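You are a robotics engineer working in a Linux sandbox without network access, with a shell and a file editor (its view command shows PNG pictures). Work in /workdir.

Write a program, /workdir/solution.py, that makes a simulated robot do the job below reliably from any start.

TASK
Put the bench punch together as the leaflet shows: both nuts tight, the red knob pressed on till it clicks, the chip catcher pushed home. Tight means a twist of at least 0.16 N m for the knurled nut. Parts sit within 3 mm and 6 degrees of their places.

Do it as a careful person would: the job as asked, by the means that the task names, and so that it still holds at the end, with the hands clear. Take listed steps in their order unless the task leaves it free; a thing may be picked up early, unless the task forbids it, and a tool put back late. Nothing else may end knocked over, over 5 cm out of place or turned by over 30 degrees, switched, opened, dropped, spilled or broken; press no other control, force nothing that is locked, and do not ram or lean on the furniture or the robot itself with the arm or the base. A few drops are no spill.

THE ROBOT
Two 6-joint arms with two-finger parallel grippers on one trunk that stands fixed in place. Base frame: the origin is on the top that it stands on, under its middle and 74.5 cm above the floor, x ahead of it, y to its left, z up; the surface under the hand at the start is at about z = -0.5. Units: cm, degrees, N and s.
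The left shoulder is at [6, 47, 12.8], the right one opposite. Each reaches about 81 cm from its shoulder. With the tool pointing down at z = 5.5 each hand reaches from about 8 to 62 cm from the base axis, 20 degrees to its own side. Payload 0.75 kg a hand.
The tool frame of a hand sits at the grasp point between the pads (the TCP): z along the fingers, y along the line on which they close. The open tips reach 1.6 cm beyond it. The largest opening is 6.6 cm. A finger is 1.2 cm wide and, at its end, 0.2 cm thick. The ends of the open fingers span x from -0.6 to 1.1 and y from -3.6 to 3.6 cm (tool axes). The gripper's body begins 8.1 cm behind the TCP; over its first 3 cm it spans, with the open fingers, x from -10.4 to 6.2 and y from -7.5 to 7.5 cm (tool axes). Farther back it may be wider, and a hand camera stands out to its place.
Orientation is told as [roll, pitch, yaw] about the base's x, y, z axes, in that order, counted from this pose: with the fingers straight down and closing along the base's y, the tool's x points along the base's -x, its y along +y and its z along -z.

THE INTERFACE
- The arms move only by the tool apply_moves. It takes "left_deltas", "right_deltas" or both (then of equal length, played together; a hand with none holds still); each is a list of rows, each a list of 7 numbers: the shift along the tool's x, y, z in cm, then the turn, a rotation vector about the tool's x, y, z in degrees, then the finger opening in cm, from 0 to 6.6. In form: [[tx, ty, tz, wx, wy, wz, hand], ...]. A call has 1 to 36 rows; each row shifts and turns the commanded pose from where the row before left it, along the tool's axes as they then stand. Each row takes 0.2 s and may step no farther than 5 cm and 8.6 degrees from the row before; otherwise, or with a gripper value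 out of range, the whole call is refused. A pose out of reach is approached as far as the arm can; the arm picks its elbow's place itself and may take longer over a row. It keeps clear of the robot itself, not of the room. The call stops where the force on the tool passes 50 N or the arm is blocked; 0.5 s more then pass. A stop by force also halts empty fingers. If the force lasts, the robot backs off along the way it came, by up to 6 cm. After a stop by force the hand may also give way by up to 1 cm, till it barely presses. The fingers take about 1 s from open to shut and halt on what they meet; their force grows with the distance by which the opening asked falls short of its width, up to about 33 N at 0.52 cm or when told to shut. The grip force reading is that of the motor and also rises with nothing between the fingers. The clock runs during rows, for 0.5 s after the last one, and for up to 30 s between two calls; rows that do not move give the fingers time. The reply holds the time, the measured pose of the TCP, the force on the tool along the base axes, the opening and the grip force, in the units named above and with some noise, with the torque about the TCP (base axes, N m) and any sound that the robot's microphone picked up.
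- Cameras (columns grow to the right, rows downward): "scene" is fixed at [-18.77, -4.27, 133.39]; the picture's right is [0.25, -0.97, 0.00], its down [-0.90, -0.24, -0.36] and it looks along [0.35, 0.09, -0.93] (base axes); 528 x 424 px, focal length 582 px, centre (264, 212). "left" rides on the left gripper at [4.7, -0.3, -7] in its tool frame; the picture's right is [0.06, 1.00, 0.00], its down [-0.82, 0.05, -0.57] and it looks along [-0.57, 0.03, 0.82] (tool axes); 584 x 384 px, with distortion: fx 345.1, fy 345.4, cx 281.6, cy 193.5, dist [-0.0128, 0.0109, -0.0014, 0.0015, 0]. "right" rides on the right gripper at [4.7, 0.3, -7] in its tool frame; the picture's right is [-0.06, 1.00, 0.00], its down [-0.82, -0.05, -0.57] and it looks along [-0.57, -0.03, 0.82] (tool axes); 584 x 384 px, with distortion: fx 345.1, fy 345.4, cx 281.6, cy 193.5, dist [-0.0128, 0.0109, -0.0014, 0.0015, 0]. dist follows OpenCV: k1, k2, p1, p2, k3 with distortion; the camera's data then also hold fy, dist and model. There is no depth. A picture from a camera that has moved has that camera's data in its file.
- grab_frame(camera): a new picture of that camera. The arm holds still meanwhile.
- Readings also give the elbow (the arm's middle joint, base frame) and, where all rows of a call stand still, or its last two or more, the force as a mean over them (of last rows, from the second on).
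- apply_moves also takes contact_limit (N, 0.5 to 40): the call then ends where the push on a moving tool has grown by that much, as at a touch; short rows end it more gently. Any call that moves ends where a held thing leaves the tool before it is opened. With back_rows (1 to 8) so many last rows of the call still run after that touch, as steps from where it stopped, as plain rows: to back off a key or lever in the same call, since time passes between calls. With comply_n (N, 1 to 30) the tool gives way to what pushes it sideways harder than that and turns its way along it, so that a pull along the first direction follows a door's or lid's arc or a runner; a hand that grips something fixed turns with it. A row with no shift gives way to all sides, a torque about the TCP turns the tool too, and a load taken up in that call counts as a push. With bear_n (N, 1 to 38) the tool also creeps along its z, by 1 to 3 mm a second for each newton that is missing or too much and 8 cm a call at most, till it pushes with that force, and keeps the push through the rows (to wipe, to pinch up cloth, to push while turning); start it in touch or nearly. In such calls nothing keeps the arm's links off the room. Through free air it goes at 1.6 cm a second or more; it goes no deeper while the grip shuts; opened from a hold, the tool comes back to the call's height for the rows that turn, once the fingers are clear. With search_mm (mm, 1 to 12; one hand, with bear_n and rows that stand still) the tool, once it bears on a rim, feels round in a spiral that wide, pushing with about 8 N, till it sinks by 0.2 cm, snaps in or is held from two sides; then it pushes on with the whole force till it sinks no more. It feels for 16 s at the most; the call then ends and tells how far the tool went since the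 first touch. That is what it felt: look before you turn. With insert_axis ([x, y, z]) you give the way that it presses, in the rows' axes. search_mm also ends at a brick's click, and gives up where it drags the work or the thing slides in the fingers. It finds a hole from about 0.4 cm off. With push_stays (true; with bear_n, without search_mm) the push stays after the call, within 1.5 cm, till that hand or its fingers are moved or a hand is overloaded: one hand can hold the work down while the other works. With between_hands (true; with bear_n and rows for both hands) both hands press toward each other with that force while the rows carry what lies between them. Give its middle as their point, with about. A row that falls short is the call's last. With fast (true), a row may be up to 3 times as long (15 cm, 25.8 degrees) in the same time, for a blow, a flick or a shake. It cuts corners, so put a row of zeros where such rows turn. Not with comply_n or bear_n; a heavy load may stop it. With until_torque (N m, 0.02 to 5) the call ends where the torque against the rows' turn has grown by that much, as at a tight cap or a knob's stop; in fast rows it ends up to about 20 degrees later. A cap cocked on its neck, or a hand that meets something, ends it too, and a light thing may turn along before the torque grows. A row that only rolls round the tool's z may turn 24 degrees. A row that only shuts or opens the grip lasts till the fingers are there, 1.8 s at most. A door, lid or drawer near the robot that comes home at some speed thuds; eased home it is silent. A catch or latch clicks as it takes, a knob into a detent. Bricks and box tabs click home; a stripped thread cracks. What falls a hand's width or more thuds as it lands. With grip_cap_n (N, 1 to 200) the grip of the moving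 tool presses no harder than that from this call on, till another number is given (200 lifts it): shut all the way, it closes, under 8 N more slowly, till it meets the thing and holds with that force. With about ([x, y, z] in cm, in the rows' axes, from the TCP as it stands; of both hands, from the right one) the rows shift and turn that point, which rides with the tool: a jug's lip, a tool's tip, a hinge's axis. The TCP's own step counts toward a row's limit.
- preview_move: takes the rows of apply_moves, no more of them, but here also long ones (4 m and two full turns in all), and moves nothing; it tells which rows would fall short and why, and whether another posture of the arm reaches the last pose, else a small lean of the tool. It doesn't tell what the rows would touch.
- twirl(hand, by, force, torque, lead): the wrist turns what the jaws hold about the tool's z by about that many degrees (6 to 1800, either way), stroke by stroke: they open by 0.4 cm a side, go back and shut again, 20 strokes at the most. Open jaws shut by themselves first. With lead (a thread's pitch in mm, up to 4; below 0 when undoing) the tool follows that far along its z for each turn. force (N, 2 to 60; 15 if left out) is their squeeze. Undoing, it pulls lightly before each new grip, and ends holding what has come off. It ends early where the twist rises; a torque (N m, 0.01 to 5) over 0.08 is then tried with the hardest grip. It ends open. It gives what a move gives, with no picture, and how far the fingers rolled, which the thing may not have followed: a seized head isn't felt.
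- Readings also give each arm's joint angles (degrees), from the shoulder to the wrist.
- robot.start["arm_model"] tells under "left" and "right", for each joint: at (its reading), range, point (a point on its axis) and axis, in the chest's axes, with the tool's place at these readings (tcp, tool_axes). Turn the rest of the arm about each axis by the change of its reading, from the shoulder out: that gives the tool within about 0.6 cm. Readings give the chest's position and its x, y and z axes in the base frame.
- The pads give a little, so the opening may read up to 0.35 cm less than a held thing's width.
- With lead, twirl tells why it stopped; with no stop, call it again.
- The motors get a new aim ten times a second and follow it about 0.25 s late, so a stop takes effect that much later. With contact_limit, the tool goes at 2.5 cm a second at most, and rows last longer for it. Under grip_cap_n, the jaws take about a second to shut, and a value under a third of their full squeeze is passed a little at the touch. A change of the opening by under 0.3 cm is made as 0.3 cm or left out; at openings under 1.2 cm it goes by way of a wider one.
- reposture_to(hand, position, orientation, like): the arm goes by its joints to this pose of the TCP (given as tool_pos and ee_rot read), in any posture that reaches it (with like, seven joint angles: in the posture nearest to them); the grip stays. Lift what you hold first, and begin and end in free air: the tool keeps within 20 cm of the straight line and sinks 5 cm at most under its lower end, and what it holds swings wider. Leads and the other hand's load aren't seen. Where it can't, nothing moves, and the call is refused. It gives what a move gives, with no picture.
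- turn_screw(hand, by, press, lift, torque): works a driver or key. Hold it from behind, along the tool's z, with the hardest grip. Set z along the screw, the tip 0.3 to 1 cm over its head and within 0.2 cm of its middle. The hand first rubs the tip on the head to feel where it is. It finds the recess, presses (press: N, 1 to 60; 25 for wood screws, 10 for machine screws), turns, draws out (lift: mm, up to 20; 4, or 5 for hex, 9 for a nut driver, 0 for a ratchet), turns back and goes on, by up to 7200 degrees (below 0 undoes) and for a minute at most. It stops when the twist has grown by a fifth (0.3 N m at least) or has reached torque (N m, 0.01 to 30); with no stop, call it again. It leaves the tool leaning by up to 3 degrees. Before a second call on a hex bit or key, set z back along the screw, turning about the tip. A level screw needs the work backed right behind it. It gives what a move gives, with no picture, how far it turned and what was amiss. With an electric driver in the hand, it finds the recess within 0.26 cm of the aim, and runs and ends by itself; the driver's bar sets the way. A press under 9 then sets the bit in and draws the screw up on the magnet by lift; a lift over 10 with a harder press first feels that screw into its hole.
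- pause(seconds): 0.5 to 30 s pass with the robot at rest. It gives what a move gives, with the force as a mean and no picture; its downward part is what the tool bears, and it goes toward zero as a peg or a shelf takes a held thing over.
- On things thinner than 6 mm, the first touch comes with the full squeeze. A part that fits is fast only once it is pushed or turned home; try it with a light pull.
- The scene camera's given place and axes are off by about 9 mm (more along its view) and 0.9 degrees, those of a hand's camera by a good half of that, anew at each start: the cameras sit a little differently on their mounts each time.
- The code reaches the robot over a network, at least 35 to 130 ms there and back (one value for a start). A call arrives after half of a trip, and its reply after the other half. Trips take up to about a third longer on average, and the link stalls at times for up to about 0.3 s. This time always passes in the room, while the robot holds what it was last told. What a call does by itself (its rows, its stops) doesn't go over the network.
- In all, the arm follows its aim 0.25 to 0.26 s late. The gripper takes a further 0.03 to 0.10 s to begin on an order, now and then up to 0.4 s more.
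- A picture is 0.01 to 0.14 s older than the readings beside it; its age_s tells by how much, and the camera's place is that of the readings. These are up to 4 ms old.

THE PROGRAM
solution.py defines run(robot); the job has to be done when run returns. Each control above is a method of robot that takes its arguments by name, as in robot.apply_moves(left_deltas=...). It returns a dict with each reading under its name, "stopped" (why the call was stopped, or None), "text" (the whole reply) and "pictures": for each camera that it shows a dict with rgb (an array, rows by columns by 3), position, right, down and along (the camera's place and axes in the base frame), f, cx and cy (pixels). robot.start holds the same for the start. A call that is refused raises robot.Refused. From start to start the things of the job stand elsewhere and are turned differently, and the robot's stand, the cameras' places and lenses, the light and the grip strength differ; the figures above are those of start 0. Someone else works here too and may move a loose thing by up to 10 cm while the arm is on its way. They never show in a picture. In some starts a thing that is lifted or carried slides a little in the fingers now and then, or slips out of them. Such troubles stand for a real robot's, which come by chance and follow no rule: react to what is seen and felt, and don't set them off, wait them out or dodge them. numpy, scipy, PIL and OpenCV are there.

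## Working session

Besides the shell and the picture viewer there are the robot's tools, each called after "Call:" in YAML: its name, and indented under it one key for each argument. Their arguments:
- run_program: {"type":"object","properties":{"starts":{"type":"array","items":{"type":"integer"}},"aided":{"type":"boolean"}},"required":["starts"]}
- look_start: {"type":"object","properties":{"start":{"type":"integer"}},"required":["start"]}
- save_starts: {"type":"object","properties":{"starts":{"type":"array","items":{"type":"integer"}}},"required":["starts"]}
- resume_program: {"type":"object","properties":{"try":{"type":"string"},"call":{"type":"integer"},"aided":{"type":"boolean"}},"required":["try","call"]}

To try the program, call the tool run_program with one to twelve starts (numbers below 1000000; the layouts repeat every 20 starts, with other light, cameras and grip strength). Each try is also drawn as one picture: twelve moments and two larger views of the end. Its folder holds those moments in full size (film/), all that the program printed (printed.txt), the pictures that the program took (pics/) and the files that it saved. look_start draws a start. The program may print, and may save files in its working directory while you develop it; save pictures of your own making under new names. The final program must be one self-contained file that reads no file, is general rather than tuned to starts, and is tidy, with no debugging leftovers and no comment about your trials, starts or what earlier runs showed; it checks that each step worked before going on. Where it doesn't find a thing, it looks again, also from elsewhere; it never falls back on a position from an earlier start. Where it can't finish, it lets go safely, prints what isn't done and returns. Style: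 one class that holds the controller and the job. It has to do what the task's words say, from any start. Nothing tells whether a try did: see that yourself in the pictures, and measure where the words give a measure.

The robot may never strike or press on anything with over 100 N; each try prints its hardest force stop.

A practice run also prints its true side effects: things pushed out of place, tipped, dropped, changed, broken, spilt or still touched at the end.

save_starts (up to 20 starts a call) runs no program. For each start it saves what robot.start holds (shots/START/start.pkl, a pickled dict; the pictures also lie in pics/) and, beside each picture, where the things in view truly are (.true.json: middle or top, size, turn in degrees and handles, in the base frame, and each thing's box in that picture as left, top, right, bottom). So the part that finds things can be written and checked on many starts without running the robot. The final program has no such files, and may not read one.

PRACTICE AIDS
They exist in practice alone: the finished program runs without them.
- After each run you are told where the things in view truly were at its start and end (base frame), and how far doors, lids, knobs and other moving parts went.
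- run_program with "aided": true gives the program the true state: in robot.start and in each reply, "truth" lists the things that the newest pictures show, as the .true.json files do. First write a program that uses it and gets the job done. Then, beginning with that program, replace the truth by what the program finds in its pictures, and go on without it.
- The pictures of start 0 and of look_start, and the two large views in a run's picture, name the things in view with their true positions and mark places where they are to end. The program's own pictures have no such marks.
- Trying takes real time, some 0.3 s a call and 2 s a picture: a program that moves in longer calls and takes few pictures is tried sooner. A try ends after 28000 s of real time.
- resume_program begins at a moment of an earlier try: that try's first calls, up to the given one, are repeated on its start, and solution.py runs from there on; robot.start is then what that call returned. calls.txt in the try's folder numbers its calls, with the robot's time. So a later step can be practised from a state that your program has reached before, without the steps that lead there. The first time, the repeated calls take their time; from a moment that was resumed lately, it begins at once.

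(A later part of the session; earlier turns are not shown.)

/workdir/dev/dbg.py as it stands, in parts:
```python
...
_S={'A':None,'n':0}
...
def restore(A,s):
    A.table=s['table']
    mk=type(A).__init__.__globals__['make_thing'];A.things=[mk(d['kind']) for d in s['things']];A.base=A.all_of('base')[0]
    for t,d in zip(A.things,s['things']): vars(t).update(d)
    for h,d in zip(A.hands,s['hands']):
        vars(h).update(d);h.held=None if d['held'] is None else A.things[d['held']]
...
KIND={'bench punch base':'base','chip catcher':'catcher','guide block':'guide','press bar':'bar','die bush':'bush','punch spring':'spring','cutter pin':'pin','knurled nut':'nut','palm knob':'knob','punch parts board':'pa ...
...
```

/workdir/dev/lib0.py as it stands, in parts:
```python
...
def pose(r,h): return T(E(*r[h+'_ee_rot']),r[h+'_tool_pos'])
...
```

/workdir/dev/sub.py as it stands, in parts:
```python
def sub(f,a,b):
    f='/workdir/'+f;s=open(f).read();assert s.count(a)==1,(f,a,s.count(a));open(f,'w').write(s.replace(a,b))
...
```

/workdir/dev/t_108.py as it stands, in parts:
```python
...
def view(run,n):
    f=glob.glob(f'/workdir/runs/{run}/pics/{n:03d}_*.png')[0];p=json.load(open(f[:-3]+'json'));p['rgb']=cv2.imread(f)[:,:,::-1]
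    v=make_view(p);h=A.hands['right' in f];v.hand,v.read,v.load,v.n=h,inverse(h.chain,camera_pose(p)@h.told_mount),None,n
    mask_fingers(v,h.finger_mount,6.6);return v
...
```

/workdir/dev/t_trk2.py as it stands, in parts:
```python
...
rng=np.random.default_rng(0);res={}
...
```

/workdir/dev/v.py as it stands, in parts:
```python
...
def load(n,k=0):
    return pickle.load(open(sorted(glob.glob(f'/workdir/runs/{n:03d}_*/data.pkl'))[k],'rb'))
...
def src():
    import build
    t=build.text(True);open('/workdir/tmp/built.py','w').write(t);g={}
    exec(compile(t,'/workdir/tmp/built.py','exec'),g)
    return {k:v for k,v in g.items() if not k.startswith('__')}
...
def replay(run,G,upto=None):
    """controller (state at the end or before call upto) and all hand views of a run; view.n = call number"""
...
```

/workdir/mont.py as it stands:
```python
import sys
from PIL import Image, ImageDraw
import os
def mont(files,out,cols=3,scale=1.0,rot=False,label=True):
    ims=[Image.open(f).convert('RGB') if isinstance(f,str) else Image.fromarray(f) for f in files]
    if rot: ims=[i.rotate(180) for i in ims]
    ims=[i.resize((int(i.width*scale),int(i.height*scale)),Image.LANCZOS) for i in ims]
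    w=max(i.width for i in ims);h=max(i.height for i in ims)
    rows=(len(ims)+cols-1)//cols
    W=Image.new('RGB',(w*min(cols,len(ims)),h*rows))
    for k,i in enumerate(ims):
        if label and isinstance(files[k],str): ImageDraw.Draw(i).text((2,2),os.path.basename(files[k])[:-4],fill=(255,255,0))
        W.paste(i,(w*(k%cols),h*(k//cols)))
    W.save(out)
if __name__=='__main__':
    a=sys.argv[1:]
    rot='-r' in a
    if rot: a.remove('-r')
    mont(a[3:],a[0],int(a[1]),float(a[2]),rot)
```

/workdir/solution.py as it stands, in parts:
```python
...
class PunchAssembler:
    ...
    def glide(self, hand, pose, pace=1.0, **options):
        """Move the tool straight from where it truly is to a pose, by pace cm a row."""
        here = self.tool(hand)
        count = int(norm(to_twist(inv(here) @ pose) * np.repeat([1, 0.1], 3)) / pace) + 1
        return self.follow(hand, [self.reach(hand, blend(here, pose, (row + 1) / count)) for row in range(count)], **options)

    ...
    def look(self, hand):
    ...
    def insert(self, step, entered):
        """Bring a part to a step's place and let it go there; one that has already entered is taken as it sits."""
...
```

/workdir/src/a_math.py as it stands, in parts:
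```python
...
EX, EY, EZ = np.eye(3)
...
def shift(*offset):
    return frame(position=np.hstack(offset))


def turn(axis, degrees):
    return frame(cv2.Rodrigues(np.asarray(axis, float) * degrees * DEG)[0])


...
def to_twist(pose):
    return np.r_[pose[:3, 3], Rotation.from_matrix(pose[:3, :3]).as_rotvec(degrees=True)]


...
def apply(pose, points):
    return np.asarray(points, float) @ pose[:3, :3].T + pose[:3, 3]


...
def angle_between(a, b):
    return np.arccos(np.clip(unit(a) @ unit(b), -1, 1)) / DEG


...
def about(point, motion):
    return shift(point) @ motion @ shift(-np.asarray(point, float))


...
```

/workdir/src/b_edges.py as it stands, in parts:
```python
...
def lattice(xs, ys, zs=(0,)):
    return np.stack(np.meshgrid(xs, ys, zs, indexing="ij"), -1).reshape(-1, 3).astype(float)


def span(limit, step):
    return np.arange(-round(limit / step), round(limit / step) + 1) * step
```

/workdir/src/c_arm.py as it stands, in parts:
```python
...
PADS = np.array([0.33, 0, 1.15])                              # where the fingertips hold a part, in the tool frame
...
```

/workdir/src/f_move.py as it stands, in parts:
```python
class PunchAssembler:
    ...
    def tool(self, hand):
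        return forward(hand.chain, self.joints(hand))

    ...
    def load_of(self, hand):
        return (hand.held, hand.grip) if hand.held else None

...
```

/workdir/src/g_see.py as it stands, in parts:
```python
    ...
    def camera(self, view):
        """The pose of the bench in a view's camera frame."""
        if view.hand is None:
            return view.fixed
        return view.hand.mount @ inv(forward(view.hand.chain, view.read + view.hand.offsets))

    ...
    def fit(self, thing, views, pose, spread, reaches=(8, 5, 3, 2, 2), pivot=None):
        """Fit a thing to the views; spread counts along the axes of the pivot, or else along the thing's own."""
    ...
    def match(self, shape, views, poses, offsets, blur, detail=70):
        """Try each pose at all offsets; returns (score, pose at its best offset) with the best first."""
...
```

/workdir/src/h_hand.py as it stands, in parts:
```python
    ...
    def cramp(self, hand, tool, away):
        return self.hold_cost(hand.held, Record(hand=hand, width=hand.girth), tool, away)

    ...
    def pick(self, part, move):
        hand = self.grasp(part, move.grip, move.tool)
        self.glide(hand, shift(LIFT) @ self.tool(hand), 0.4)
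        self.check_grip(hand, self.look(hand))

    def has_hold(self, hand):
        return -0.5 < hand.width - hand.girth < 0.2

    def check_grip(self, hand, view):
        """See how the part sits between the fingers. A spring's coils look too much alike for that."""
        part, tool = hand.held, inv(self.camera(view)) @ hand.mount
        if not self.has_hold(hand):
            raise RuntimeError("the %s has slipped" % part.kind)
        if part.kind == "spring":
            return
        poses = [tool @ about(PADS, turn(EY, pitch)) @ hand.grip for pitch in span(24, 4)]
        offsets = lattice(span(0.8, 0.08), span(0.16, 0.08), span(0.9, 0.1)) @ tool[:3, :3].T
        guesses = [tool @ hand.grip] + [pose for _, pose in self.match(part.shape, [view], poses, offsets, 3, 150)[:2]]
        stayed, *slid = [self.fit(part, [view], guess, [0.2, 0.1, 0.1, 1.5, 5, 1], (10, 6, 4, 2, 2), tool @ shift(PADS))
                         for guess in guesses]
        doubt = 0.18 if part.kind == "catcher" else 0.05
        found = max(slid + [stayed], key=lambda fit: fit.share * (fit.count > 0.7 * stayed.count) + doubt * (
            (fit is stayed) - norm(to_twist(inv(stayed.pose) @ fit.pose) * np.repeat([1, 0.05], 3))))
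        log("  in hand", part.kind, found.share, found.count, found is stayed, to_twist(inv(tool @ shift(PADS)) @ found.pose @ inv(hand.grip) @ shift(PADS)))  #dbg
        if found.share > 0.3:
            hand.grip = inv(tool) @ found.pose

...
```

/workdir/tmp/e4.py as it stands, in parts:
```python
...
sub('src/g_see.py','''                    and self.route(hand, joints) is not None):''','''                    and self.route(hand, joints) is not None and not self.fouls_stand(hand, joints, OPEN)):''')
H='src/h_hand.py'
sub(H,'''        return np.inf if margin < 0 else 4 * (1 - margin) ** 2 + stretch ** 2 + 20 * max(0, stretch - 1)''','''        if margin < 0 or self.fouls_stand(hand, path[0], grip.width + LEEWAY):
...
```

```bash
cd /workdir; cat dev/t_grip.py; cat dev/v.py
```

```text
from v import *
import dbg
G=src();globals().update(G)
for run in sys.argv[1:]:
    A,V,C=replay(run,G)
    for n,(c,f) in V.idx.items():
        S=pickle.loads(c['state']);cam=c['kw']['camera']
        if S['hands'][cam=='right']['held'] is None: continue
        dbg.restore(A,S);view=V[n];hand=view.hand;part=hand.held;view.load=A.load_of(hand)
        if not A.has_hold(hand): continue
        tool=inv(A.camera(view))@hand.mount
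        poses=[tool@about(PADS,turn(EY,p))@hand.grip for p in span(24,4)]
        offsets=lattice(span(0.8,0.08),span(0.16,0.08),span(0.8,0.1))@tool[:3,:3].T
        R=A.match(part.shape,[view],poses,offsets,3,150)
        g=[tool@hand.grip,A.match(part.shape,[view],[tool@hand.grip],offsets,3,150)[0][1]]+[p for _,p in R[:2]]
        F=[A.fit(part,[view],x,[0.2,0.1,0.1,1.5,5,1],(10,6,4,2,2),tool@shift(PADS)) for x in g]
        T=[t for t in c['reply'].get('truth',[]) if dbg.KIND[t['name']]==part.kind]
        T=min(T,key=lambda t:norm(t['centre']-tool[:3,3])) if T else None
        o=''
        for k,x in enumerate(F):
            tw=to_twist(inv(tool@shift(PADS))@x.pose@inv(hand.grip)@shift(PADS))
            if k==0 or x.count*x.share>1.1*F[0].count*F[0].share: o+=' | %d %.2f %3.0f x%.2f z%.2f p%3.0f t%.0f'%(k,x.share,x.count*x.share,tw[0],tw[2],tw[4],angle_between(x.pose[:3,2],EZ))
        if '| 1' in o or '| 2' in o or '| 3' in o or part.kind=='spring': print(run[-2:],n,part.kind,o,'TRUE',T and (T['tilt'],np.round(tool[:3,:3].T@(T['centre']-apply(tool@hand.grip,part.shape.middle)),2)))
import sys,pickle,glob; sys.path.insert(0,'/workdir'); sys.path.insert(0,'/workdir/dev')
import numpy as np, cv2
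from mont import mont
from lib0 import *
np.set_printoptions(precision=3,suppress=True,linewidth=170)
def load(n,k=0):
    return pickle.load(open(sorted(glob.glob(f'/workdir/runs/{n:03d}_*/data.pkl'))[k],'rb'))
def show(ims,cols=3,scale=1.0,rot=True,out='/workdir/tmp/a.png',gamma=0.7,labels=None):
    o=[]
    for k,i in enumerate(ims):
        i=(255*(np.asarray(i)/255.)**gamma).astype(np.uint8)
        if rot: i=np.ascontiguousarray(i[::-1,::-1])
        if labels is not None: cv2.putText(i,str(labels[k]),(2,14),0,0.5,(255,255,0),1)
        o.append(i)
    mont(o,out,cols,scale)
def src():
    import build
    t=build.text(True);open('/workdir/tmp/built.py','w').write(t);g={}
    exec(compile(t,'/workdir/tmp/built.py','exec'),g)
    return {k:v for k,v in g.items() if not k.startswith('__')}
def draw(view,pix,box=None,zoom=2,colors=((255,0,0),(0,255,0),(0,255,255),(255,0,255),(255,255,0))):
    im=np.clip(view.rgb,0,255).astype(np.uint8)
    if box is not None:
        x0,y0,w,h=[int(b) for b in box]
        im=cv2.copyMakeBorder(im,1000,1000,1000,1000,cv2.BORDER_CONSTANT)[y0+1000:y0+1000+h,x0+1000:x0+1000+w]
    else: x0=y0=0
    im=cv2.resize(im,None,fx=zoom,fy=zoom,interpolation=cv2.INTER_CUBIC)
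    for k,P in enumerate(pix):
        for u,v in P:
            u=int(round((u-x0+.5)*zoom-.5));v=int(round((v-y0+.5)*zoom-.5))
            if 0<=u<im.shape[1] and 0<=v<im.shape[0]: im[v:v+1+(zoom>=2),u:u+1+(zoom>=2)]=colors[k%len(colors)]
    return im
class Still:
    Refused=ValueError
    def __init__(s,start): s.start=start
def at(run,n,G):
    """controller as it stood before call n"""
    import dbg
    C=dbg.calls('/workdir/runs/'+run);first=C[0].get('first') or C[0]['reply']
    A=G['PunchAssembler'](Still(first));c=[c for c in C if c['n']==n][0];dbg.restore(A,pickle.loads(c['state']));dbg._S['echo']=True
    return A,c,C
def replay(run,G,upto=None):
    """controller (state at the end or before call upto) and all hand views of a run; view.n = call number"""
    import dbg,os
    C=dbg.calls('/workdir/runs/'+run);first=C[0].get('first') or C[0]['reply']
    A=G['PunchAssembler'](Still(first));dbg._S['echo']=True
    c=[c for c in C if c.get('state') and (upto is None or c['n']<=upto)][-1];dbg.restore(A,pickle.loads(c['state']))
    files=[f for f in sorted(glob.glob(f'/workdir/runs/{run}/pics/*.png'),key=lambda f:int(os.path.basename(f).split('_')[0])) if not os.path.basename(f).startswith('000_')]
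    grabs=[c for c in C if c['name']=='grab_frame'];files=files[len(files)-len(grabs):] if C[0].get('first') else files
    class V(dict):
        def __missing__(s,n):
            c,f=s.idx[n];cam=c['kw']['camera'];p=dict(c['reply']['pictures'][cam]);p['rgb']=cv2.imread(f)[:,:,::-1]
            v=G['make_view'](p);v.n=n;v.file=f;v.picture=p;v.hand=None;v.load=None;v.fixed=np.linalg.inv(G['camera_pose'](p))
            if cam!='scene':
                S=pickle.loads(c['state']);st=S['hands'][cam=='right'];h=A.hands[cam=='right']
                v.hand,v.read,v.width=h,G['inverse'](h.chain,G['camera_pose'](p)@h.told_mount),st['width']
                v.load=None if st['held'] is None else (G['make_thing'](S['things'][st['held']]['kind']),st['grip'])
                G['mask_fingers'](v,h.finger_mount,st['width'])
            s[n]=v;return v
    views=V();views.idx={c['n']:(c,f) for c,f in zip(grabs,files)}
    return A,views,C
def closeups(run):
    """[(kind, seed point, [call numbers of views])] and the survey's call numbers"""
    import dbg
    C=dbg.calls('/workdir/runs/'+run);g=[c['n'] for c in C if c['name']=='grab_frame' and c['kw']['camera']!='scene']
    sc=[c['n'] for c in C if c['name']=='grab_frame' and c['kw']['camera']=='scene'][-1];out=[]
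    for l in open(f'/workdir/runs/{run}/log.txt'):
        w=l.replace('[','').replace(']','').split()
        if len(w)>6 and w[3]=='VIEW' and int(w[5]): out.append((w[4],np.array(w[6:9],float),[n for n in g if n<=int(w[0])][-int(w[5]):]))
    return out,[n for n in g if n<sc],sc
def crop(A,G,v,p,pix=(),size=5.5,out=200):
    q=G['apply'](A.camera(v),p);c=G['project'](v,q);w=int(size*345/q[2]);return cv2.resize(draw(v,pix,(c[0]-w/2,c[1]-w/2,w,w),out/w),(out,out),interpolation=cv2.INTER_NEAREST)
```

```bash
cd /workdir/dev && cat > t_grip2.py <<'E'
from v import *
import dbg,collections
G=src();globals().update(G);rng=np.random.default_rng(1);out=[]
for run in sys.argv[2:]:
    A,V,C=replay(run,G);dbg._S['echo']=False;cnt=collections.Counter()
    for n,(c,f) in V.idx.items():
        S=pickle.loads(c['state']);cam=c['kw']['camera']
        if S['hands'][cam=='right']['held'] is None: continue
        dbg.restore(A,S);view=V[n];hand=view.hand;part=hand.held;view.load=A.load_of(hand)
        if not A.has_hold(hand) or part.kind not in ('nut','bush','pin','knob') or cnt[part.kind]>=4: continue
        cnt[part.kind]+=1
        A.check_grip(hand,view);true=hand.grip;tool=inv(A.camera(view))@hand.mount
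        for trial in range(3):
            d=[0,0,0] if trial==0 else [rng.uniform(-.4,.4),0,rng.uniform(-.7,.7)];p=0 if trial<2 else rng.uniform(-15,15)
            hand.grip=shift(d)@about(PADS,turn(EY,p))@true;view.load=A.load_of(hand)
            poses=[tool@about(PADS,turn(EY,p))@hand.grip for p in span(24,4)]
            offsets=lattice(span(0.8,0.08),span(0.16,0.08),span(0.9,0.1))@tool[:3,:3].T
            R=[A.match(part.shape,[view],[x],offsets,3,150)[0] for x in poses]
            g=[tool@hand.grip]+[x for _,x in R]
            F=[A.fit(part,[view],x,[0.2,0.1,0.1,1.5,5,1],(10,6,4,2,2),tool@shift(PADS)) for x in g]
            out.append(dict(run=run,n=n,kind=part.kind,trial=trial,score=[0]+[s for s,_ in R],share=[x.share for x in F],count=[x.count for x in F],
               dist=[norm(to_twist(inv(F[0].pose)@x.pose)*np.repeat([1,.05],3)) for x in F],
               err=[norm((x.pose-tool@true)[:3,3]) for x in F],ang=[angle_between(x.pose[:3,2],(tool@true)[:3,2]) for x in F]))
        del V[n]
pickle.dump(out,open(sys.argv[1],'wb'))
E
(timeout 560 python3 t_grip2.py ../tmp/g1.pkl 055_start157 055_start141 055_start142 055_start144 & timeout 560 python3 t_grip2.py ../tmp/g2.pkl 055_start145 055_start148 055_start149 055_start150; wait); cat > t_grip3.py <<'E'
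import pickle,numpy as np,collections
D=pickle.load(open('../tmp/g1.pkl','rb'))+pickle.load(open('../tmp/g2.pkl','rb'))
def pick(d,c):
    return max(c+[0],key=lambda k:d['share'][k]*(d['count'][k]>.7*d['count'][0])+.05*((k==0)-d['dist'][k]))
V={'top2':lambda o:o[:2],'top2+slide':lambda o:o[:2]+[7],'top4':lambda o:o[:4],'top2+3':lambda o:o[:2]+[4,7,10],'all':lambda o:o}
for kind in ('nut','bush','pin','knob'):
  for trial in range(3):
    S=[d for d in D if d['kind']==kind and d['trial']==trial];o=''
    for name,f in V.items():
        K=[pick(d,f(list(np.argsort(d['score'])[::-1][:13]))) for d in S]
        o+=' %s %d/%d'%(name,sum(d['err'][k]>.2 or d['ang'][k]>6 for d,k in zip(S,K)),sum(d['ang'][k]>12 for d,k in zip(S,K)))
    print(kind,trial,len(S),o)
E
python3 t_grip3.py
```

```text
nut 0 32  top2 0/0 top2+slide 0/0 top4 0/0 top2+3 0/0 all 0/0
nut 1 32  top2 5/4 top2+slide 1/0 top4 1/0 top2+3 1/0 all 1/1
nut 2 32  top2 3/1 top2+slide 2/1 top4 2/1 top2+3 1/1 all 1/1
bush 0 32  top2 0/0 top2+slide 0/0 top4 0/0 top2+3 0/0 all 0/0
bush 1 32  top2 8/2 top2+slide 3/0 top4 4/0 top2+3 3/0 all 1/0
bush 2 32  top2 11/2 top2+slide 8/2 top4 7/1 top2+3 5/0 all 4/0
pin 0 32  top2 0/0 top2+slide 0/0 top4 0/0 top2+3 0/0 all 0/0
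pin 1 32  top2 8/3 top2+slide 3/0 top4 5/2 top2+3 3/0 all 3/0
pin 2 32  top2 14/3 top2+slide 13/2 top4 10/2 top2+3 9/1 all 4/0
knob 0 26  top2 0/0 top2+slide 0/0 top4 0/0 top2+3 0/0 all 0/0
knob 1 26  top2 1/0 top2+slide 1/0 top4 1/0 top2+3 1/0 all 1/0
knob 2 26  top2 1/1 top2+slide 1/1 top4 1/1 top2+3 1/1 all 1/1
```

```bash
cd /workdir/dev && cat > t_grip4.py <<'E'
from v import *
import dbg,collections,time
G=src();globals().update(G);cnt=collections.Counter();T0=0
for run in sys.argv[1:]:
    A,V,C=replay(run,G);dbg._S['echo']=False
    for n,(c,f) in V.idx.items():
        S=pickle.loads(c['state']);cam=c['kw']['camera']
        if S['hands'][cam=='right']['held'] is None: continue
        dbg.restore(A,S);view=V[n];hand=view.hand;part=hand.held;view.load=A.load_of(hand);del V[n]
        if not A.has_hold(hand) or part.kind in ('spring','base'): continue
        cnt[part.kind]+=1;tool=inv(A.camera(view))@hand.mount;t=time.process_time()
        poses=[tool@about(PADS,turn(EY,p))@hand.grip for p in span(24,4)]
        offsets=lattice(span(0.8,0.08),span(0.16,0.08),span(0.9,0.1))@tool[:3,:3].T
        g=[tool@hand.grip]+[x for _,x in A.match(part.shape,[view],poses,offsets,3,150)]
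        F=[A.fit(part,[view],x,[0.2,0.1,0.1,1.5,5,1],(10,6,4,2,2),tool@shift(PADS)) for x in g];T0+=time.process_time()-t
        doubt=.18 if part.kind=='catcher' else .05
        key=lambda x:x.share*(x.count>.7*F[0].count)+doubt*((x is F[0])-norm(to_twist(inv(F[0].pose)@x.pose)*np.repeat([1,.05],3)))
        a,b=max(F[:3],key=key),max(F,key=key)
        if norm((a.pose-b.pose)[:3,3])>.06 or angle_between(a.pose[:3,2],b.pose[:3,2])>2:
            T=[t for t in c['reply'].get('truth',[]) if dbg.KIND[t['name']]==part.kind];T=min(T,key=lambda t:norm(t['centre']-tool[:3,3])) if T else None
            o=''
            for x in (a,b):
                tw=to_twist(inv(tool@shift(PADS))@x.pose@inv(hand.grip)@shift(PADS))
                o+=' | %.2f %3.0f x%.2f z%.2f p%3.0f t%.0f %s'%(x.share,x.count,tw[0],tw[2],tw[4],angle_between(x.pose[:3,2],EZ),T and np.round(T['centre']-apply(x.pose,part.shape.middle),2))
            print(run[-3:],n,part.kind,o,'TRUE',T and T['tilt'],flush=True)
print(cnt,T0/sum(cnt.values()))
E
(timeout 560 python3 t_grip4.py 055_start157 055_start141 055_start142 055_start144 055_start151 055_start152 > ../tmp/o1 & timeout 560 python3 t_grip4.py 055_start145 055_start148 055_start149 055_start150 055_start155 055_start158 > ../tmp/o2; wait); cat ../tmp/o1 ../tmp/o2
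```

```text
144 145 guide  | 0.74 172 x0.08 z0.34 p  0 t1 [-0.04 -0.2  -0.12] | 0.75 174 x0.10 z0.28 p  0 t0 [-0.01 -0.19 -0.17] TRUE 1
151 155 guide  | 0.72 139 x-0.02 z0.55 p  0 t1 [-0.55  0.1   0.11] | 0.74 139 x0.15 z0.40 p  0 t1 [-0.38  0.1  -0.05] TRUE 1
151 866 nut  | 0.75  60 x-0.01 z0.03 p  1 t2 [-0.38  0.04 -0.18] | 0.82  64 x-0.07 z0.11 p -0 t1 [-0.39  0.1  -0.1 ] TRUE 0
Counter({'nut': 168, 'bush': 45, 'bar': 42, 'pin': 38, 'guide': 32, 'catcher': 22, 'knob': 20}) 0.23233066017711157
145 149 bush  | 0.85  56 x-0.02 z0.03 p -0 t1 [-0.3   0.08  0.08] | 0.95  49 x-0.13 z0.20 p -3 t3 [-0.32  0.2   0.25] TRUE 0
145 499 nut  | 0.70  53 x0.04 z0.09 p -0 t1 [-0.29  0.07  0.01] | 0.78  58 x-0.00 z0.13 p -1 t1 [-0.28  0.1   0.06] TRUE 0
148 149 guide  | 0.57  60 x0.01 z0.01 p -1 t1 [-0.01 -0.16  0.18] | 0.64  68 x0.08 z-0.20 p  4 t4 [-0.   -0.14 -0.04] TRUE 2
148 454 nut  | 0.66  50 x0.03 z0.05 p  1 t2 [-0.02 -0.15 -0.1 ] | 0.77  60 x-0.09 z0.20 p -1 t1 [-0.02 -0.02  0.04] TRUE 0
148 577 nut  | 0.75  57 x0.05 z0.08 p  0 t2 [-0.   -0.13 -0.04] | 0.81  63 x-0.02 z0.16 p -0 t1 [ 0.01 -0.07  0.04] TRUE 0
148 603 nut  | 0.82  64 x0.02 z0.09 p  0 t1 [ 0.01 -0.11  0.  ] | 0.89  70 x-0.04 z0.17 p -1 t0 [ 0.03 -0.04  0.08] TRUE 0
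149 238 bush  | 0.92  58 x-0.00 z-0.00 p -0 t0 [ 0.14  0.38 -0.08] | 0.99  50 x-0.06 z0.09 p -2 t1 [0.12 0.31 0.01] TRUE 0
158 333 pin  | 0.30  29 x0.01 z0.01 p -1 t90 [-0.25 -0.12 -0.13] | 0.37  36 x0.14 z-0.20 p -7 t84 [-0.28 -0.04 -0.17] TRUE 84
Counter({'nut': 153, 'pin': 47, 'bush': 44, 'guide': 29, 'bar': 28, 'catcher': 24, 'knob': 20}) 0.2335428282782609
```

```bash
cd /workdir && python3 - <<'E'
import sys;sys.path.insert(0,'dev')
from sub import sub
sub('src/h_hand.py','self.match(part.shape, [view], poses, offsets, 3, 150)[:2]]','self.match(part.shape, [view], poses, offsets, 3, 150)]')
sub('src/h_hand.py','''        self.check_grip(hand, self.look(hand))
        self.glide(hand, shift(0, 0, 0.6) @ pose @ inv(hand.grip), 0.4)
        self.glide(hand, shift(0, 0, -0.15) @ pose @ inv(hand.grip), 0.1, touching=True)
''','''        self.check_grip(hand, self.look(hand))
        tool = pose @ inv(hand.grip)
        if angle_between(tool[:3, 2], self.tool(hand)[:3, 2]) > 6 and np.isinf(self.cramp(hand, shift(EZ) @ tool, EZ)):
            raise RuntimeError("the %s has turned in the fingers" % hand.held.kind)
        if not self.glide(hand, shift(0, 0, 0.6) @ tool, 0.4) and self.reply["stopped"]:
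            raise RuntimeError("the %s hand met something" % hand.name)
        self.glide(hand, shift(0, 0, -0.15) @ tool, 0.1, touching=True)
''')
E
awk 'length>125 && !/#dbg/' src/*.py; python3 build.py && cp solution.py tmp/final_060.py && cp -r src tmp/src_060 && python3 build.py dev x_full
```

```text
1989 lines
2029 lines
```

Call:
run_program:
  starts: [180,181,182,184,185,188,189,190,191,192,195,198]
  aided: true

```text
start 180: the program ran to its end; ended at 1662 s after 761 calls; force stops 0; side effects: none; picture: runs/060_start180/film.png
truly, at the start (base frame, cm): bench punch base middle [31.2, 5.2, 5.4], turned 178.0 degrees; chip catcher middle [26.9, 46.1, 1.2], turned -37.0 degrees; guide block middle [45.5, 35.6, 2.2], turned -88.0 degrees; press bar middle [37.9, 35.2, 2.3], turned -88.0 degrees; die bush middle [22.0, -19.5, 1.1], turned -13.0 degrees; cutter pin middle [24.7, -24.1, 2.6], turned -132.0 degrees; die bush middle [35.0, -19.0, 1.2], turned 79.0 degrees; punch spring middle [43.8, -9.1, 0.7], turned 133.0 degrees; cutter pin middle [40.6, -20.7, 2.6], turned 80.0 degrees; knurled nut middle [22.7, -9.1, 0.2], turned -113.0 degrees; knurled nut middle [32.0, -11.3, 0.6], turned 55.0 degrees; palm knob middle [26.6, 29.7, 1.6], turned 29.0 degrees; punch bar board middle [35.7, 35.1, 0.4], turned -88.0 degrees; punch parts board middle [35.2, -20.6, 1.3], turned -92.0 degrees; punch leaflet middle [62.3, 17.1, 12.7], turned -92.0 degrees
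truly, at the end (base frame, cm): bench punch base middle [30.8, 6.3, 5.4], turned -176.0 degrees; chip catcher middle [30.7, 8.6, 1.1], turned -177.0 degrees; guide block middle [30.8, 6.3, 5.0], turned 3.0 degrees; press bar middle [30.8, 6.4, 10.0], turned 4.0 degrees; die bush middle [26.8, 6.0, 2.9], turned 5.0 degrees; punch spring middle [34.8, 6.6, 6.7], turned -142.0 degrees; cutter pin middle [26.9, 6.1, 6.6], turned -98.0 degrees; die bush middle [34.8, 6.5, 2.9], turned -173.0 degrees; punch spring middle [26.9, 6.1, 6.7], turned 152.0 degrees; cutter pin middle [34.8, 6.6, 6.6], turned 114.0 degrees; knurled nut middle [41.0, 7.0, 10.9], turned -78.0 degrees; knurled nut middle [20.7, 5.7, 10.9], turned 55.0 degrees; palm knob middle [30.8, 6.4, 11.5], turned 18.0 degrees; punch bar board middle [35.7, 35.1, 0.4], turned -88.0 degrees; punch parts board middle [35.2, -20.6, 1.3], turned -92.0 degrees
The bench punch is together.

start 181: the program ran to its end; ended at 2057 s after 997 calls; force stops 0; side effects: none; picture: runs/060_start181/film.png
truly, at the start (base frame, cm): bench punch base middle [26.3, 1.4, 5.0], turned -33.0 degrees; chip catcher middle [22.2, 42.1, 0.7], turned -142.0 degrees; guide block middle [46.1, 35.6, 1.2], turned -82.0 degrees; press bar middle [36.8, 33.5, 1.9], turned -93.0 degrees; die bush middle [25.9, -12.6, 0.0], turned -5.0 degrees; punch spring middle [30.5, -17.1, 1.0], turned 34.0 degrees; cutter pin middle [39.1, -15.9, 2.2], turned 150.0 degrees; die bush middle [39.0, -24.7, 0.7], turned -88.0 degrees; punch spring middle [14.6, -14.5, -0.2], turned -95.0 degrees; cutter pin middle [28.9, -30.1, 2.2], turned -131.0 degrees; knurled nut middle [17.6, -20.0, 0.5], turned 89.0 degrees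; knurled nut middle [21.1, -29.9, 0.5], turned -54.0 degrees; palm knob middle [27.6, 24.2, 1.2], turned -58.0 degrees; punch bar board middle [32.4, 29.5, -0.1], turned -95.0 degrees; punch parts board middle [29.3, -22.9, 0.8], turned -95.0 degrees; punch leaflet middle [57.5, -0.3, 12.3], turned -92.0 degrees
truly, at the end (base frame, cm): bench punch base middle [26.2, 0.9, 5.0], turned -33.0 degrees; chip catcher middle [24.9, -0.9, 0.6], turned -33.0 degrees; guide block middle [26.2, 1.0, 4.5], turned -33.0 degrees; press bar middle [26.3, 1.0, 9.6], turned -33.0 degrees; punch spring middle [22.7, 3.1, 6.2], turned 56.0 degrees; knurled nut middle [17.6, 6.5, 10.5], turned 109.0 degrees; knurled nut middle [34.7, -4.6, 10.5], turned -43.0 degrees; palm knob middle [26.3, 1.0, 11.1], turned -76.0 degrees; punch bar board middle [32.4, 29.5, -0.1], turned -95.0 degrees; punch parts board middle [29.3, -23.0, 0.8], turned -95.0 degrees
The bench punch is together.

start 182: the program ran to its end; ended at 1777 s after 1133 calls; force stops 0; side effects: none; picture: runs/060_start182/film.png
truly, at the start (base frame, cm): bench punch base middle [28.4, 2.4, 5.8], turned -77.0 degrees; chip catcher middle [25.2, 33.8, 1.5], turned 97.0 degrees; guide block middle [43.2, 41.3, 2.3], turned -89.0 degrees; press bar middle [32.6, 34.7, 2.3], turned -83.0 degrees; die bush middle [41.1, -15.3, 1.5], turned 71.0 degrees; punch spring middle [21.2, -14.4, 1.8], turned -4.0 degrees; cutter pin middle [20.6, -17.6, 3.0], turned 96.0 degrees; die bush middle [36.6, -11.6, 0.8], turned -3.0 degrees; punch spring middle [24.5, -25.6, 1.8], turned -54.0 degrees; cutter pin middle [38.0, -22.8, 3.0], turned 158.0 degrees; knurled nut middle [26.8, -12.4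, 0.7], turned 76.0 degrees; knurled nut middle [17.8, -28.9, 0.9], turned -36.0 degrees; palm knob middle [25.8, 24.4, 2.0], turned 176.0 degrees; punch bar board middle [34.1, 31.5, 0.7], turned -83.0 degrees; punch parts board middle [32.5, -22.5, 1.6], turned -94.0 degrees; punch leaflet middle [60.3, 1.2, 13.1], turned -91.0 degrees
truly, at the end (base frame, cm): bench punch base middle [28.4, 2.4, 5.8], turned -77.0 degrees; chip catcher middle [26.2, 1.9, 1.4], turned -77.0 degrees; guide block middle [28.3, 2.4, 5.3], turned 103.0 degrees; press bar middle [28.4, 2.4, 10.4], turned -76.0 degrees; die bush middle [27.4, 6.2, 3.3], turned 44.0 degrees; punch spring middle [27.5, 6.4, 7.0], turned -7.0 degrees; cutter pin middle [27.4, 6.3, 7.0], turned 107.0 degrees; die bush middle [29.3, -1.4, 3.3], turned -144.0 degrees; punch spring middle [29.3, -1.5, 7.0], turned -40.0 degrees; cutter pin middle [29.2, -1.4, 7.0], turned -173.0 degrees; knurled nut middle [26.1, 12.3, 11.3], turned 75.0 degrees; knurled nut middle [30.7, -7.5, 11.3], turned -137.0 degrees; palm knob middle [28.4, 2.4, 11.9], turned 160.0 degrees; punch bar board middle [34.2, 31.5, 0.7], turned -83.0 degrees; punch parts board middle [32.5, -22.5, 1.6], turned -94.0 degrees
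The bench punch is together.

start 184: the program ran to its end; ended at 1830 s after 893 calls; force stops 0; side effects: none; picture: runs/060_start184/film.png
truly, at the start (base frame, cm): bench punch base middle [26.2, -4.3, 5.6], turned 159.0 degrees; chip catcher middle [19.9, 27.2, 1.3], turned -78.0 degrees; guide block middle [46.1, 26.7, 1.9], turned -122.0 degrees; press bar middle [33.8, 18.7, 2.5], turned -92.0 degrees; die bush middle [18.0, -24.4, 1.3], turned 108.0 degrees; punch spring middle [23.1, -34.9, 1.6], turned -49.0 degrees; cutter pin middle [35.6, -24.5, 2.8], turned 120.0 degrees; die bush middle [31.0, -40.3, 1.3], turned 169.0 degrees; punch spring middle [36.2, -32.7, 1.6], turned 0.0 degrees; cutter pin middle [27.8, -33.3, 2.8], turned -122.0 degrees; knurled nut middle [21.7, -39.6, 1.1], turned -86.0 degrees; knurled nut middle [28.5, -23.3, 0.7], turned 162.0 degrees; palm knob middle [23.1, 13.6, 1.8], turned -137.0 degrees; punch bar board middle [31.6, 18.8, 0.5], turned -92.0 degrees; punch leaflet middle [55.8, -9.2, 12.9], turned -92.0 degrees; punch parts board middle [29.8, -32.6, 1.4], turned -92.0 degrees
truly, at the end (base frame, cm): bench punch base middle [26.2, -4.4, 5.6], turned 159.0 degrees; chip catcher middle [26.9, -2.3, 1.2], turned 159.0 degrees; guide block middle [26.2, -4.4, 5.1], turned 159.0 degrees; press bar middle [26.2, -4.5, 10.2], turned -21.0 degrees; punch spring middle [22.5, -3.0, 6.8], turned -9.0 degrees; punch spring middle [29.9, -5.8, 6.8], turned 54.0 degrees; knurled nut middle [16.7, -0.7, 11.1], turned -31.0 degrees; knurled nut middle [35.7, -8.1, 11.1], turned -84.0 degrees; palm knob middle [26.2, -4.5, 11.7], turned -143.0 degrees; punch parts board middle [29.8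, -32.6, 1.4], turned -92.0 degrees; punch bar board middle [31.6, 18.8, 0.5], turned -92.0 degrees
The bench punch is together.

start 185: the program ran to its end; ended at 1929 s after 950 calls; force stops 0; side effects: none; picture: runs/060_start185/film.png
truly, at the start (base frame, cm): bench punch base middle [23.1, -2.7, 5.7], turned -176.0 degrees; chip catcher middle [20.6, 33.3, 1.5], turned 6.0 degrees; guide block middle [40.3, 21.2, 2.5], turned -99.0 degrees; press bar middle [32.8, 22.4, 2.6], turned -99.0 degrees; punch spring middle [25.9, -35.6, 1.8], turned -62.0 degrees; cutter pin middle [23.3, -22.4, 2.9], turned 121.0 degrees; die bush middle [29.8, -22.4, 1.4], turned 117.0 degrees; punch spring middle [17.8, -26.4, 1.8], turned -116.0 degrees; cutter pin middle [36.5, -32.7, 2.9], turned -95.0 degrees; knurled nut middle [18.9, -31.1, 1.3], turned -35.0 degrees; knurled nut middle [35.6, -19.2, 1.0], turned 174.0 degrees; palm knob middle [18.8, 14.9, 1.9], turned -29.0 degrees; punch parts board middle [27.3, -28.4, 1.6], turned -95.0 degrees; punch leaflet middle [54.7, -7.2, 13.0], turned -94.0 degrees; punch bar board middle [30.7, 22.7, 0.7], turned -99.0 degrees
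truly, at the end (base frame, cm): bench punch base middle [23.1, -2.9, 5.7], turned -177.0 degrees; chip catcher middle [23.0, -0.6, 1.3], turned -177.0 degrees; guide block middle [23.2, -2.9, 5.3], turned -177.0 degrees; press bar middle [23.1, -2.9, 10.3], turned 3.0 degrees; die bush middle [19.2, -3.2, 3.2], turned -109.0 degrees; punch spring middle [19.3, -3.1, 6.9], turned -17.0 degrees; cutter pin middle [27.2, -2.7, 6.9], turned 123.0 degrees; die bush middle [27.1, -2.7, 3.2], turned -153.0 degrees; punch spring middle [27.2, -2.6, 6.9], turned -112.0 degrees; cutter pin middle [19.2, -3.1, 6.9], turned -47.0 degrees; knurled nut middle [33.3, -2.4, 11.2], turned -26.0 degrees; knurled nut middle [13.0, -3.4, 11.2], turned -12.0 degrees; palm knob middle [23.1, -2.9, 11.8], turned -27.0 degrees; punch parts board middle [27.3, -28.4, 1.6], turned -95.0 degrees; punch bar board middle [30.7, 22.7, 0.7], turned -99.0 degrees
The bench punch is together.

start 188: the program ran to its end; ended at 1898 s after 924 calls; force stops 0; side effects: none; picture: runs/060_start188/film.png
truly, at the start (base frame, cm): bench punch base middle [22.8, -3.9, 5.3], turned 36.0 degrees; chip catcher middle [19.4, 30.6, 1.0], turned -149.0 degrees; guide block middle [39.8, 30.2, 1.8], turned -107.0 degrees; press bar middle [30.3, 23.1, 2.2], turned -97.0 degrees; die bush middle [16.0, -24.1, 1.0], turned -97.0 degrees; punch spring middle [25.7, -24.9, 1.3], turned -97.0 degrees; cutter pin middle [24.3, -21.1, 2.5], turned 31.0 degrees; die bush middle [19.8, -35.3, 1.0], turned -160.0 degrees; punch spring middle [27.6, -29.3, 1.3], turned -79.0 degrees; cutter pin middle [29.0, -39.5, 1.7], turned -52.0 degrees; knurled nut middle [12.1, -20.0, 0.8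], turned -46.0 degrees; knurled nut middle [8.9, -31.3, 0.8], turned 24.0 degrees; palm knob middle [17.1, 14.3, 1.5], turned 58.0 degrees; punch leaflet middle [49.5, -6.6, 12.6], turned -97.0 degrees; punch parts board middle [21.8, -28.0, 1.1], turned -97.0 degrees; punch bar board middle [28.1, 23.3, 0.2], turned -97.0 degrees
truly, at the end (base frame, cm): bench punch base middle [21.1, 1.6, 5.3], turned 2.0 degrees; chip catcher middle [21.2, -0.6, 0.9], turned 2.0 degrees; guide block middle [21.1, 1.7, 4.8], turned 2.0 degrees; press bar middle [21.2, 1.7, 9.8], turned 2.0 degrees; die bush middle [17.1, 1.5, 2.8], turned -54.0 degrees; punch spring middle [17.1, 1.6, 6.5], turned -94.0 degrees; punch spring middle [25.1, 1.9, 6.5], turned -17.0 degrees; knurled nut middle [11.0, 1.3, 10.8], turned -40.0 degrees; knurled nut middle [31.3, 2.0, 10.8], turned -133.0 degrees; palm knob middle [21.2, 1.7, 11.4], turned 60.0 degrees; punch parts board middle [21.8, -28.0, 1.1], turned -97.0 degrees; punch bar board middle [28.1, 23.3, 0.2], turned -97.0 degrees
The bench punch is together.

start 189: the program ran to its end; ended at 1750 s after 891 calls; force stops 0; side effects: none; picture: runs/060_start189/film.png
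truly, at the start (base frame, cm): bench punch base middle [33.1, -1.0, 5.0], turned -180.0 degrees; chip catcher middle [23.9, 27.3, 0.8], turned 91.0 degrees; guide block middle [42.0, 26.5, 1.8], turned -87.0 degrees; press bar middle [34.4, 26.2, 1.9], turned -87.0 degrees; die bush middle [25.0, -34.7, 0.7], turned -153.0 degrees; punch spring middle [30.8, -16.2, -0.1], turned -180.0 degrees; cutter pin middle [29.5, -22.7, 2.2], turned -9.0 degrees; die bush middle [35.0, -19.3, 0.7], turned 87.0 degrees; punch spring middle [38.0, -26.2, 1.1], turned 137.0 degrees; cutter pin middle [41.6, -8.1, -0.3], turned -66.0 degrees; knurled nut middle [20.1, -21.8, 0.1], turned -28.0 degrees; knurled nut middle [21.6, -28.0, 0.6], turned 82.0 degrees; palm knob middle [21.4, 13.9, 1.2], turned -8.0 degrees; punch parts board middle [34.5, -26.3, 0.9], turned -87.0 degrees; punch bar board middle [32.2, 26.1, 0.0], turned -87.0 degrees; punch leaflet middle [59.2, -2.5, 12.3], turned -86.0 degrees
truly, at the end (base frame, cm): bench punch base middle [31.4, -2.9, 5.0], turned 165.0 degrees; chip catcher middle [31.9, -0.7, 0.7], turned 165.0 degrees; guide block middle [31.3, -2.8, 4.6], turned 165.0 degrees; press bar middle [31.4, -2.9, 9.6], turned -15.0 degrees; die bush middle [27.5, -1.9, 2.5], turned -108.0 degrees; punch spring middle [35.3, -3.9, 6.3], turned -8.0 degrees; cutter pin middle [35.2, -3.8, 6.2], turned 6.0 degrees; die bush middle [35.2, -4.0, 2.5], turned 116.0 degrees; punch spring middle [27.5, -1.7, 6.3], turned 166.0 degrees; cutter pin middle [27.5, -1.8, 6.2], turned -2.0 degrees; knurled nut middle [41.2, -5.5, 10.5], turned -80.0 degrees; knurled nut middle [21.5, -0.3, 10.5], turned 117.0 degrees; palm knob middle [31.4, -2.9, 11.1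], turned -10.0 degrees; punch parts board middle [34.5, -26.3, 0.9], turned -87.0 degrees; punch bar board middle [32.2, 26.1, 0.0], turned -87.0 degrees
The bench punch is together.

start 190: the program ran to its end; ended at 2207 s after 1002 calls; force stops 0; side effects: none; picture: runs/060_start190/film.png
truly, at the start (base frame, cm): bench punch base middle [31.6, -4.4, 5.7], turned -15.0 degrees; chip catcher middle [21.1, 31.7, 1.4], turned -85.0 degrees; guide block middle [48.1, 31.4, 1.3], turned 64.0 degrees; press bar middle [36.2, 24.7, 2.6], turned -88.0 degrees; die bush middle [29.4, -16.1, 0.6], turned -103.0 degrees; punch spring middle [43.8, -19.9, 1.7], turned -142.0 degrees; cutter pin middle [23.8, -23.9, 2.9], turned 132.0 degrees; die bush middle [38.1, -29.0, 1.4], turned 14.0 degrees; punch spring middle [20.0, -29.8, 0.5], turned -88.0 degrees; cutter pin middle [45.3, -35.1, 2.9], turned 152.0 degrees; knurled nut middle [21.6, -35.0, 0.8], turned -42.0 degrees; knurled nut middle [26.7, -31.6, 1.2], turned -88.0 degrees; palm knob middle [24.2, 14.7, 1.9], turned 3.0 degrees; punch bar board middle [34.0, 24.6, 0.6], turned -88.0 degrees; punch parts board middle [35.6, -27.8, 1.5], turned -88.0 degrees; punch leaflet middle [61.1, -4.1, 13.0], turned -89.0 degrees
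truly, at the end (base frame, cm): bench punch base middle [31.1, -5.2, 5.7], turned -15.0 degrees; chip catcher middle [30.6, -7.4, 1.3], turned -15.0 degrees; guide block middle [31.1, -5.2, 5.2], turned 165.0 degrees; press bar middle [31.2, -5.2, 10.3], turned -15.0 degrees; die bush middle [35.1, -6.2, 3.2], turned 7.0 degrees; punch spring middle [27.3, -4.2, 6.9], turned -135.0 degrees; cutter pin middle [27.3, -4.1, 6.9], turned 141.0 degrees; die bush middle [27.2, -4.2, 3.2], turned 29.0 degrees; punch spring middle [35.0, -6.1, 6.9], turned 49.0 degrees; cutter pin middle [35.0, -6.2, 6.9], turned -172.0 degrees; knurled nut middle [41.0, -7.9, 11.2], turned -37.0 degrees; knurled nut middle [21.3, -2.6, 11.2], turned -36.0 degrees; palm knob middle [31.2, -5.2, 11.8], turned 4.0 degrees; punch parts board middle [35.6, -27.8, 1.5], turned -88.0 degrees; punch bar board middle [34.0, 24.6, 0.6], turned -88.0 degrees
The bench punch is together.

start 191: the program ran to its end; ended at 1680 s after 922 calls; force stops 0; side effects: none; picture: runs/060_start191/film.png
truly, at the start (base frame, cm): bench punch base middle [25.1, 3.7, 5.0], turned -178.0 degrees; chip catcher middle [15.3, 30.4, 0.7], turned 13.0 degrees; guide block middle [34.0, 23.5, 1.7], turned -92.0 degrees; press bar middle [26.4, 23.7, 1.9], turned -92.0 degrees; die bush middle [16.3, -20.4, 0.7], turned -171.0 degrees; punch spring middle [25.8, -24.3, 1.0], turned -133.0 degrees; cutter pin middle [34.0, -27.1, 2.2], turned 101.0 degrees; die bush middle [16.6, -35.8, 0.7], turned 3.0 degrees; punch spring middle [10.0, -33.6, -0.2], turned 91.0 degrees; cutter pin middle [33.4, -22.3, 2.2], turned 162.0 degrees; knurled nut middle [11.2, -27.3, 0.1], turned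 -106.0 degrees; knurled nut middle [27.2, -19.8, 0.5], turned -21.0 degrees; palm knob middle [20.0, 19.7, 1.2], turned 144.0 degrees; punch leaflet middle [51.1, -5.1, 12.3], turned -89.0 degrees; punch bar board middle [24.2, 23.8, -0.1], turned -92.0 degrees; punch parts board middle [25.5, -27.9, 0.8], turned -89.0 degrees
truly, at the end (base frame, cm): bench punch base middle [24.9, 3.5, 5.0], turned -174.0 degrees; chip catcher middle [24.8, 5.7, 0.6], turned -174.0 degrees; guide block middle [24.9, 3.6, 4.5], turned 6.0 degrees; press bar middle [25.0, 3.5, 9.6], turned 6.0 degrees; die bush middle [28.9, 3.9, 2.5], turned -152.0 degrees; punch spring middle [28.8, 4.0, 6.2], turned -83.0 degrees; cutter pin middle [20.9, 3.2, 6.2], turned 168.0 degrees; die bush middle [21.0, 3.1, 2.5], turned 59.0 degrees; punch spring middle [20.9, 3.0, 6.2], turned -99.0 degrees; cutter pin middle [28.9, 4.0, 6.2], turned -165.0 degrees; knurled nut middle [14.8, 2.4, 10.5], turned 149.0 degrees; knurled nut middle [35.1, 4.6, 10.5], turned 60.0 degrees; palm knob middle [25.0, 3.5, 11.1], turned 137.0 degrees; punch parts board middle [25.5, -27.9, 0.8], turned -89.0 degrees; punch bar board middle [24.2, 23.8, -0.1], turned -92.0 degrees
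The bench punch is together.

start 192: the program ran to its end; ended at 1700 s after 790 calls; force stops 0; side effects: none; picture: runs/060_start192/film.png
truly, at the start (base frame, cm): bench punch base middle [28.9, -7.0, 5.4], turned -137.0 degrees; chip catcher middle [27.7, 23.5, 1.1], turned -2.0 degrees; guide block middle [43.7, 23.1, 2.1], turned -96.0 degrees; press bar middle [36.9, 21.5, 2.3], turned -95.0 degrees; die bush middle [25.9, -21.9, 1.1], turned -161.0 degrees; punch spring middle [27.0, -30.2, 1.4], turned -167.0 degrees; cutter pin middle [33.5, -23.7, 2.6], turned -98.0 degrees; die bush middle [31.0, -38.1, 1.1], turned -33.0 degrees; punch spring middle [19.8, -30.1, 1.4], turned 120.0 degrees; cutter pin middle [19.6, -21.8, 2.6], turned 31.0 degrees; knurled nut middle [23.0, -36.8, 0.9], turned -104.0 degrees; knurled nut middle [18.7, -35.2, 0.9], turned -4.0 degrees; palm knob middle [26.5, 37.8, 1.1], turned 154.0 degrees; punch bar board middle [34.7, 21.7, 0.3], turned -95.0 degrees; punch parts board middle [30.4, -30.4, 1.2], turned -96.0 degrees; punch leaflet middle [58.1, -16.0, 12.7], turned -98.0 degrees
truly, at the end (base frame, cm): bench punch base middle [28.3, -6.5, 5.4], turned -130.0 degrees; chip catcher middle [26.6, -5.0, 1.0], turned -130.0 degrees; guide block middle [28.3, -6.4, 4.9], turned 50.0 degrees; press bar middle [28.3, -6.6, 9.9], turned 50.0 degrees; die bush middle [30.9, -3.5, 2.9], turned -80.0 degrees; punch spring middle [30.9, -3.2, 6.6], turned -161.0 degrees; knurled nut middle [21.8, -14.3, 10.9], turned -68.0 degrees; knurled nut middle [34.9, 1.4, 10.9], turned 65.0 degrees; palm knob middle [28.3, -6.6, 11.5], turned -1.0 degrees; punch parts board middle [30.4, -30.4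, 1.2], turned -96.0 degrees; punch bar board middle [34.7, 21.7, 0.3], turned -95.0 degrees
The bench punch is together.

start 195: the program ran to its end; ended at 1718 s after 793 calls; force stops 0; side effects: none; picture: runs/060_start195/film.png
truly, at the start (base frame, cm): bench punch base middle [28.5, 3.1, 5.3], turned 178.0 degrees; chip catcher middle [23.9, 34.1, 1.1], turned -25.0 degrees; guide block middle [42.0, 29.5, 2.1], turned -90.0 degrees; press bar middle [34.4, 29.5, 2.2], turned -90.0 degrees; die bush middle [37.4, -14.9, 1.0], turned 87.0 degrees; punch spring middle [22.9, -20.6, 1.4], turned -83.0 degrees; cutter pin middle [37.6, -20.8, 2.5], turned -39.0 degrees; die bush middle [18.9, -20.8, 1.0], turned 23.0 degrees; punch spring middle [34.2, -29.3, 1.4], turned 6.0 degrees; knurled nut middle [29.7, -13.9, 0.5], turned 16.0 degrees; knurled nut middle [18.1, -27.1, 0.4], turned -29.0 degrees; palm knob middle [25.2, 15.0, 1.1], turned -14.0 degrees; punch parts board middle [32.3, -23.0, 1.2], turned -90.0 degrees; punch bar board middle [32.2, 29.5, 0.3], turned -90.0 degrees; punch leaflet middle [57.2, 1.5, 12.6], turned -90.0 degrees
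truly, at the end (base frame, cm): bench punch base middle [28.0, 3.7, 5.3], turned -177.0 degrees; chip catcher middle [27.9, 6.0, 0.9], turned -177.0 degrees; guide block middle [28.0, 3.6, 4.9], turned 3.0 degrees; press bar middle [28.0, 3.7, 9.9], turned 3.0 degrees; die bush middle [32.0, 3.8, 2.8], turned 134.0 degrees; punch spring middle [32.0, 3.9, 6.5], turned -62.0 degrees; cutter pin middle [31.9, 3.8, 6.5], turned -16.0 degrees; die bush middle [24.0, 3.4, 2.8], turned 60.0 degrees; punch spring middle [24.0, 3.4, 6.5], turned 57.0 degrees; cutter pin middle [23.9, 3.5, 6.5], turned 71.0 degrees; knurled nut middle [38.2, 4.2, 10.8], turned -127.0 degrees; knurled nut middle [17.8, 3.2, 10.8], turned -141.0 degrees; palm knob middle [28.0, 3.7, 11.4], turned 3.0 degrees; punch bar board middle [32.2, 29.5, 0.3], turned -90.0 degrees; punch parts board middle [32.3, -23.0, 1.2], turned -90.0 degrees
The bench punch is together.

start 198: the program ran to its end; ended at 1834 s after 831 calls; force stops 0; side effects: none; picture: runs/060_start198/film.png
truly, at the start (base frame, cm): bench punch base middle [28.0, -8.3, 5.1], turned -20.0 degrees; chip catcher middle [26.6, 34.3, 0.8], turned 6.0 degrees; guide block middle [44.3, 15.9, 1.7], turned 94.0 degrees; press bar middle [36.9, 23.7, 1.9], turned -93.0 degrees; die bush middle [41.0, -20.7, 0.0], turned -167.0 degrees; punch spring middle [23.6, -36.9, 1.1], turned -43.0 degrees; cutter pin middle [27.8, -21.8, 2.2], turned 78.0 degrees; die bush middle [35.1, -21.7, 0.7], turned 172.0 degrees; punch spring middle [27.3, -37.2, 1.1], turned -97.0 degrees; cutter pin middle [30.4, -30.0, 0.5], turned 45.0 degrees; knurled nut middle [23.2, -25.6, 0.6], turned -95.0 degrees; knurled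 nut middle [19.2, -31.5, 0.6], turned -61.0 degrees; palm knob middle [26.0, 25.1, 1.2], turned 68.0 degrees; punch bar board middle [34.7, 23.8, 0.0], turned -93.0 degrees; punch parts board middle [31.8, -29.9, 0.9], turned -95.0 degrees; punch leaflet middle [60.0, -8.4, 12.3], turned -93.0 degrees
truly, at the end (base frame, cm): bench punch base middle [28.1, -7.8, 5.1], turned -20.0 degrees; chip catcher middle [27.4, -9.9, 0.7], turned -20.0 degrees; guide block middle [28.1, -7.8, 4.6], turned 160.0 degrees; press bar middle [28.2, -7.9, 9.6], turned 160.0 degrees; knurled nut middle [18.6, -4.3, 10.5], turned -64.0 degrees; knurled nut middle [37.7, -11.3, 10.5], turned -69.0 degrees; palm knob middle [28.2, -7.9, 11.1], turned 64.0 degrees; punch parts board middle [31.3, -30.1, 0.9], turned -95.0 degrees; punch bar board middle [34.7, 23.8, 0.0], turned -93.0 degrees
The bench punch is together.
```

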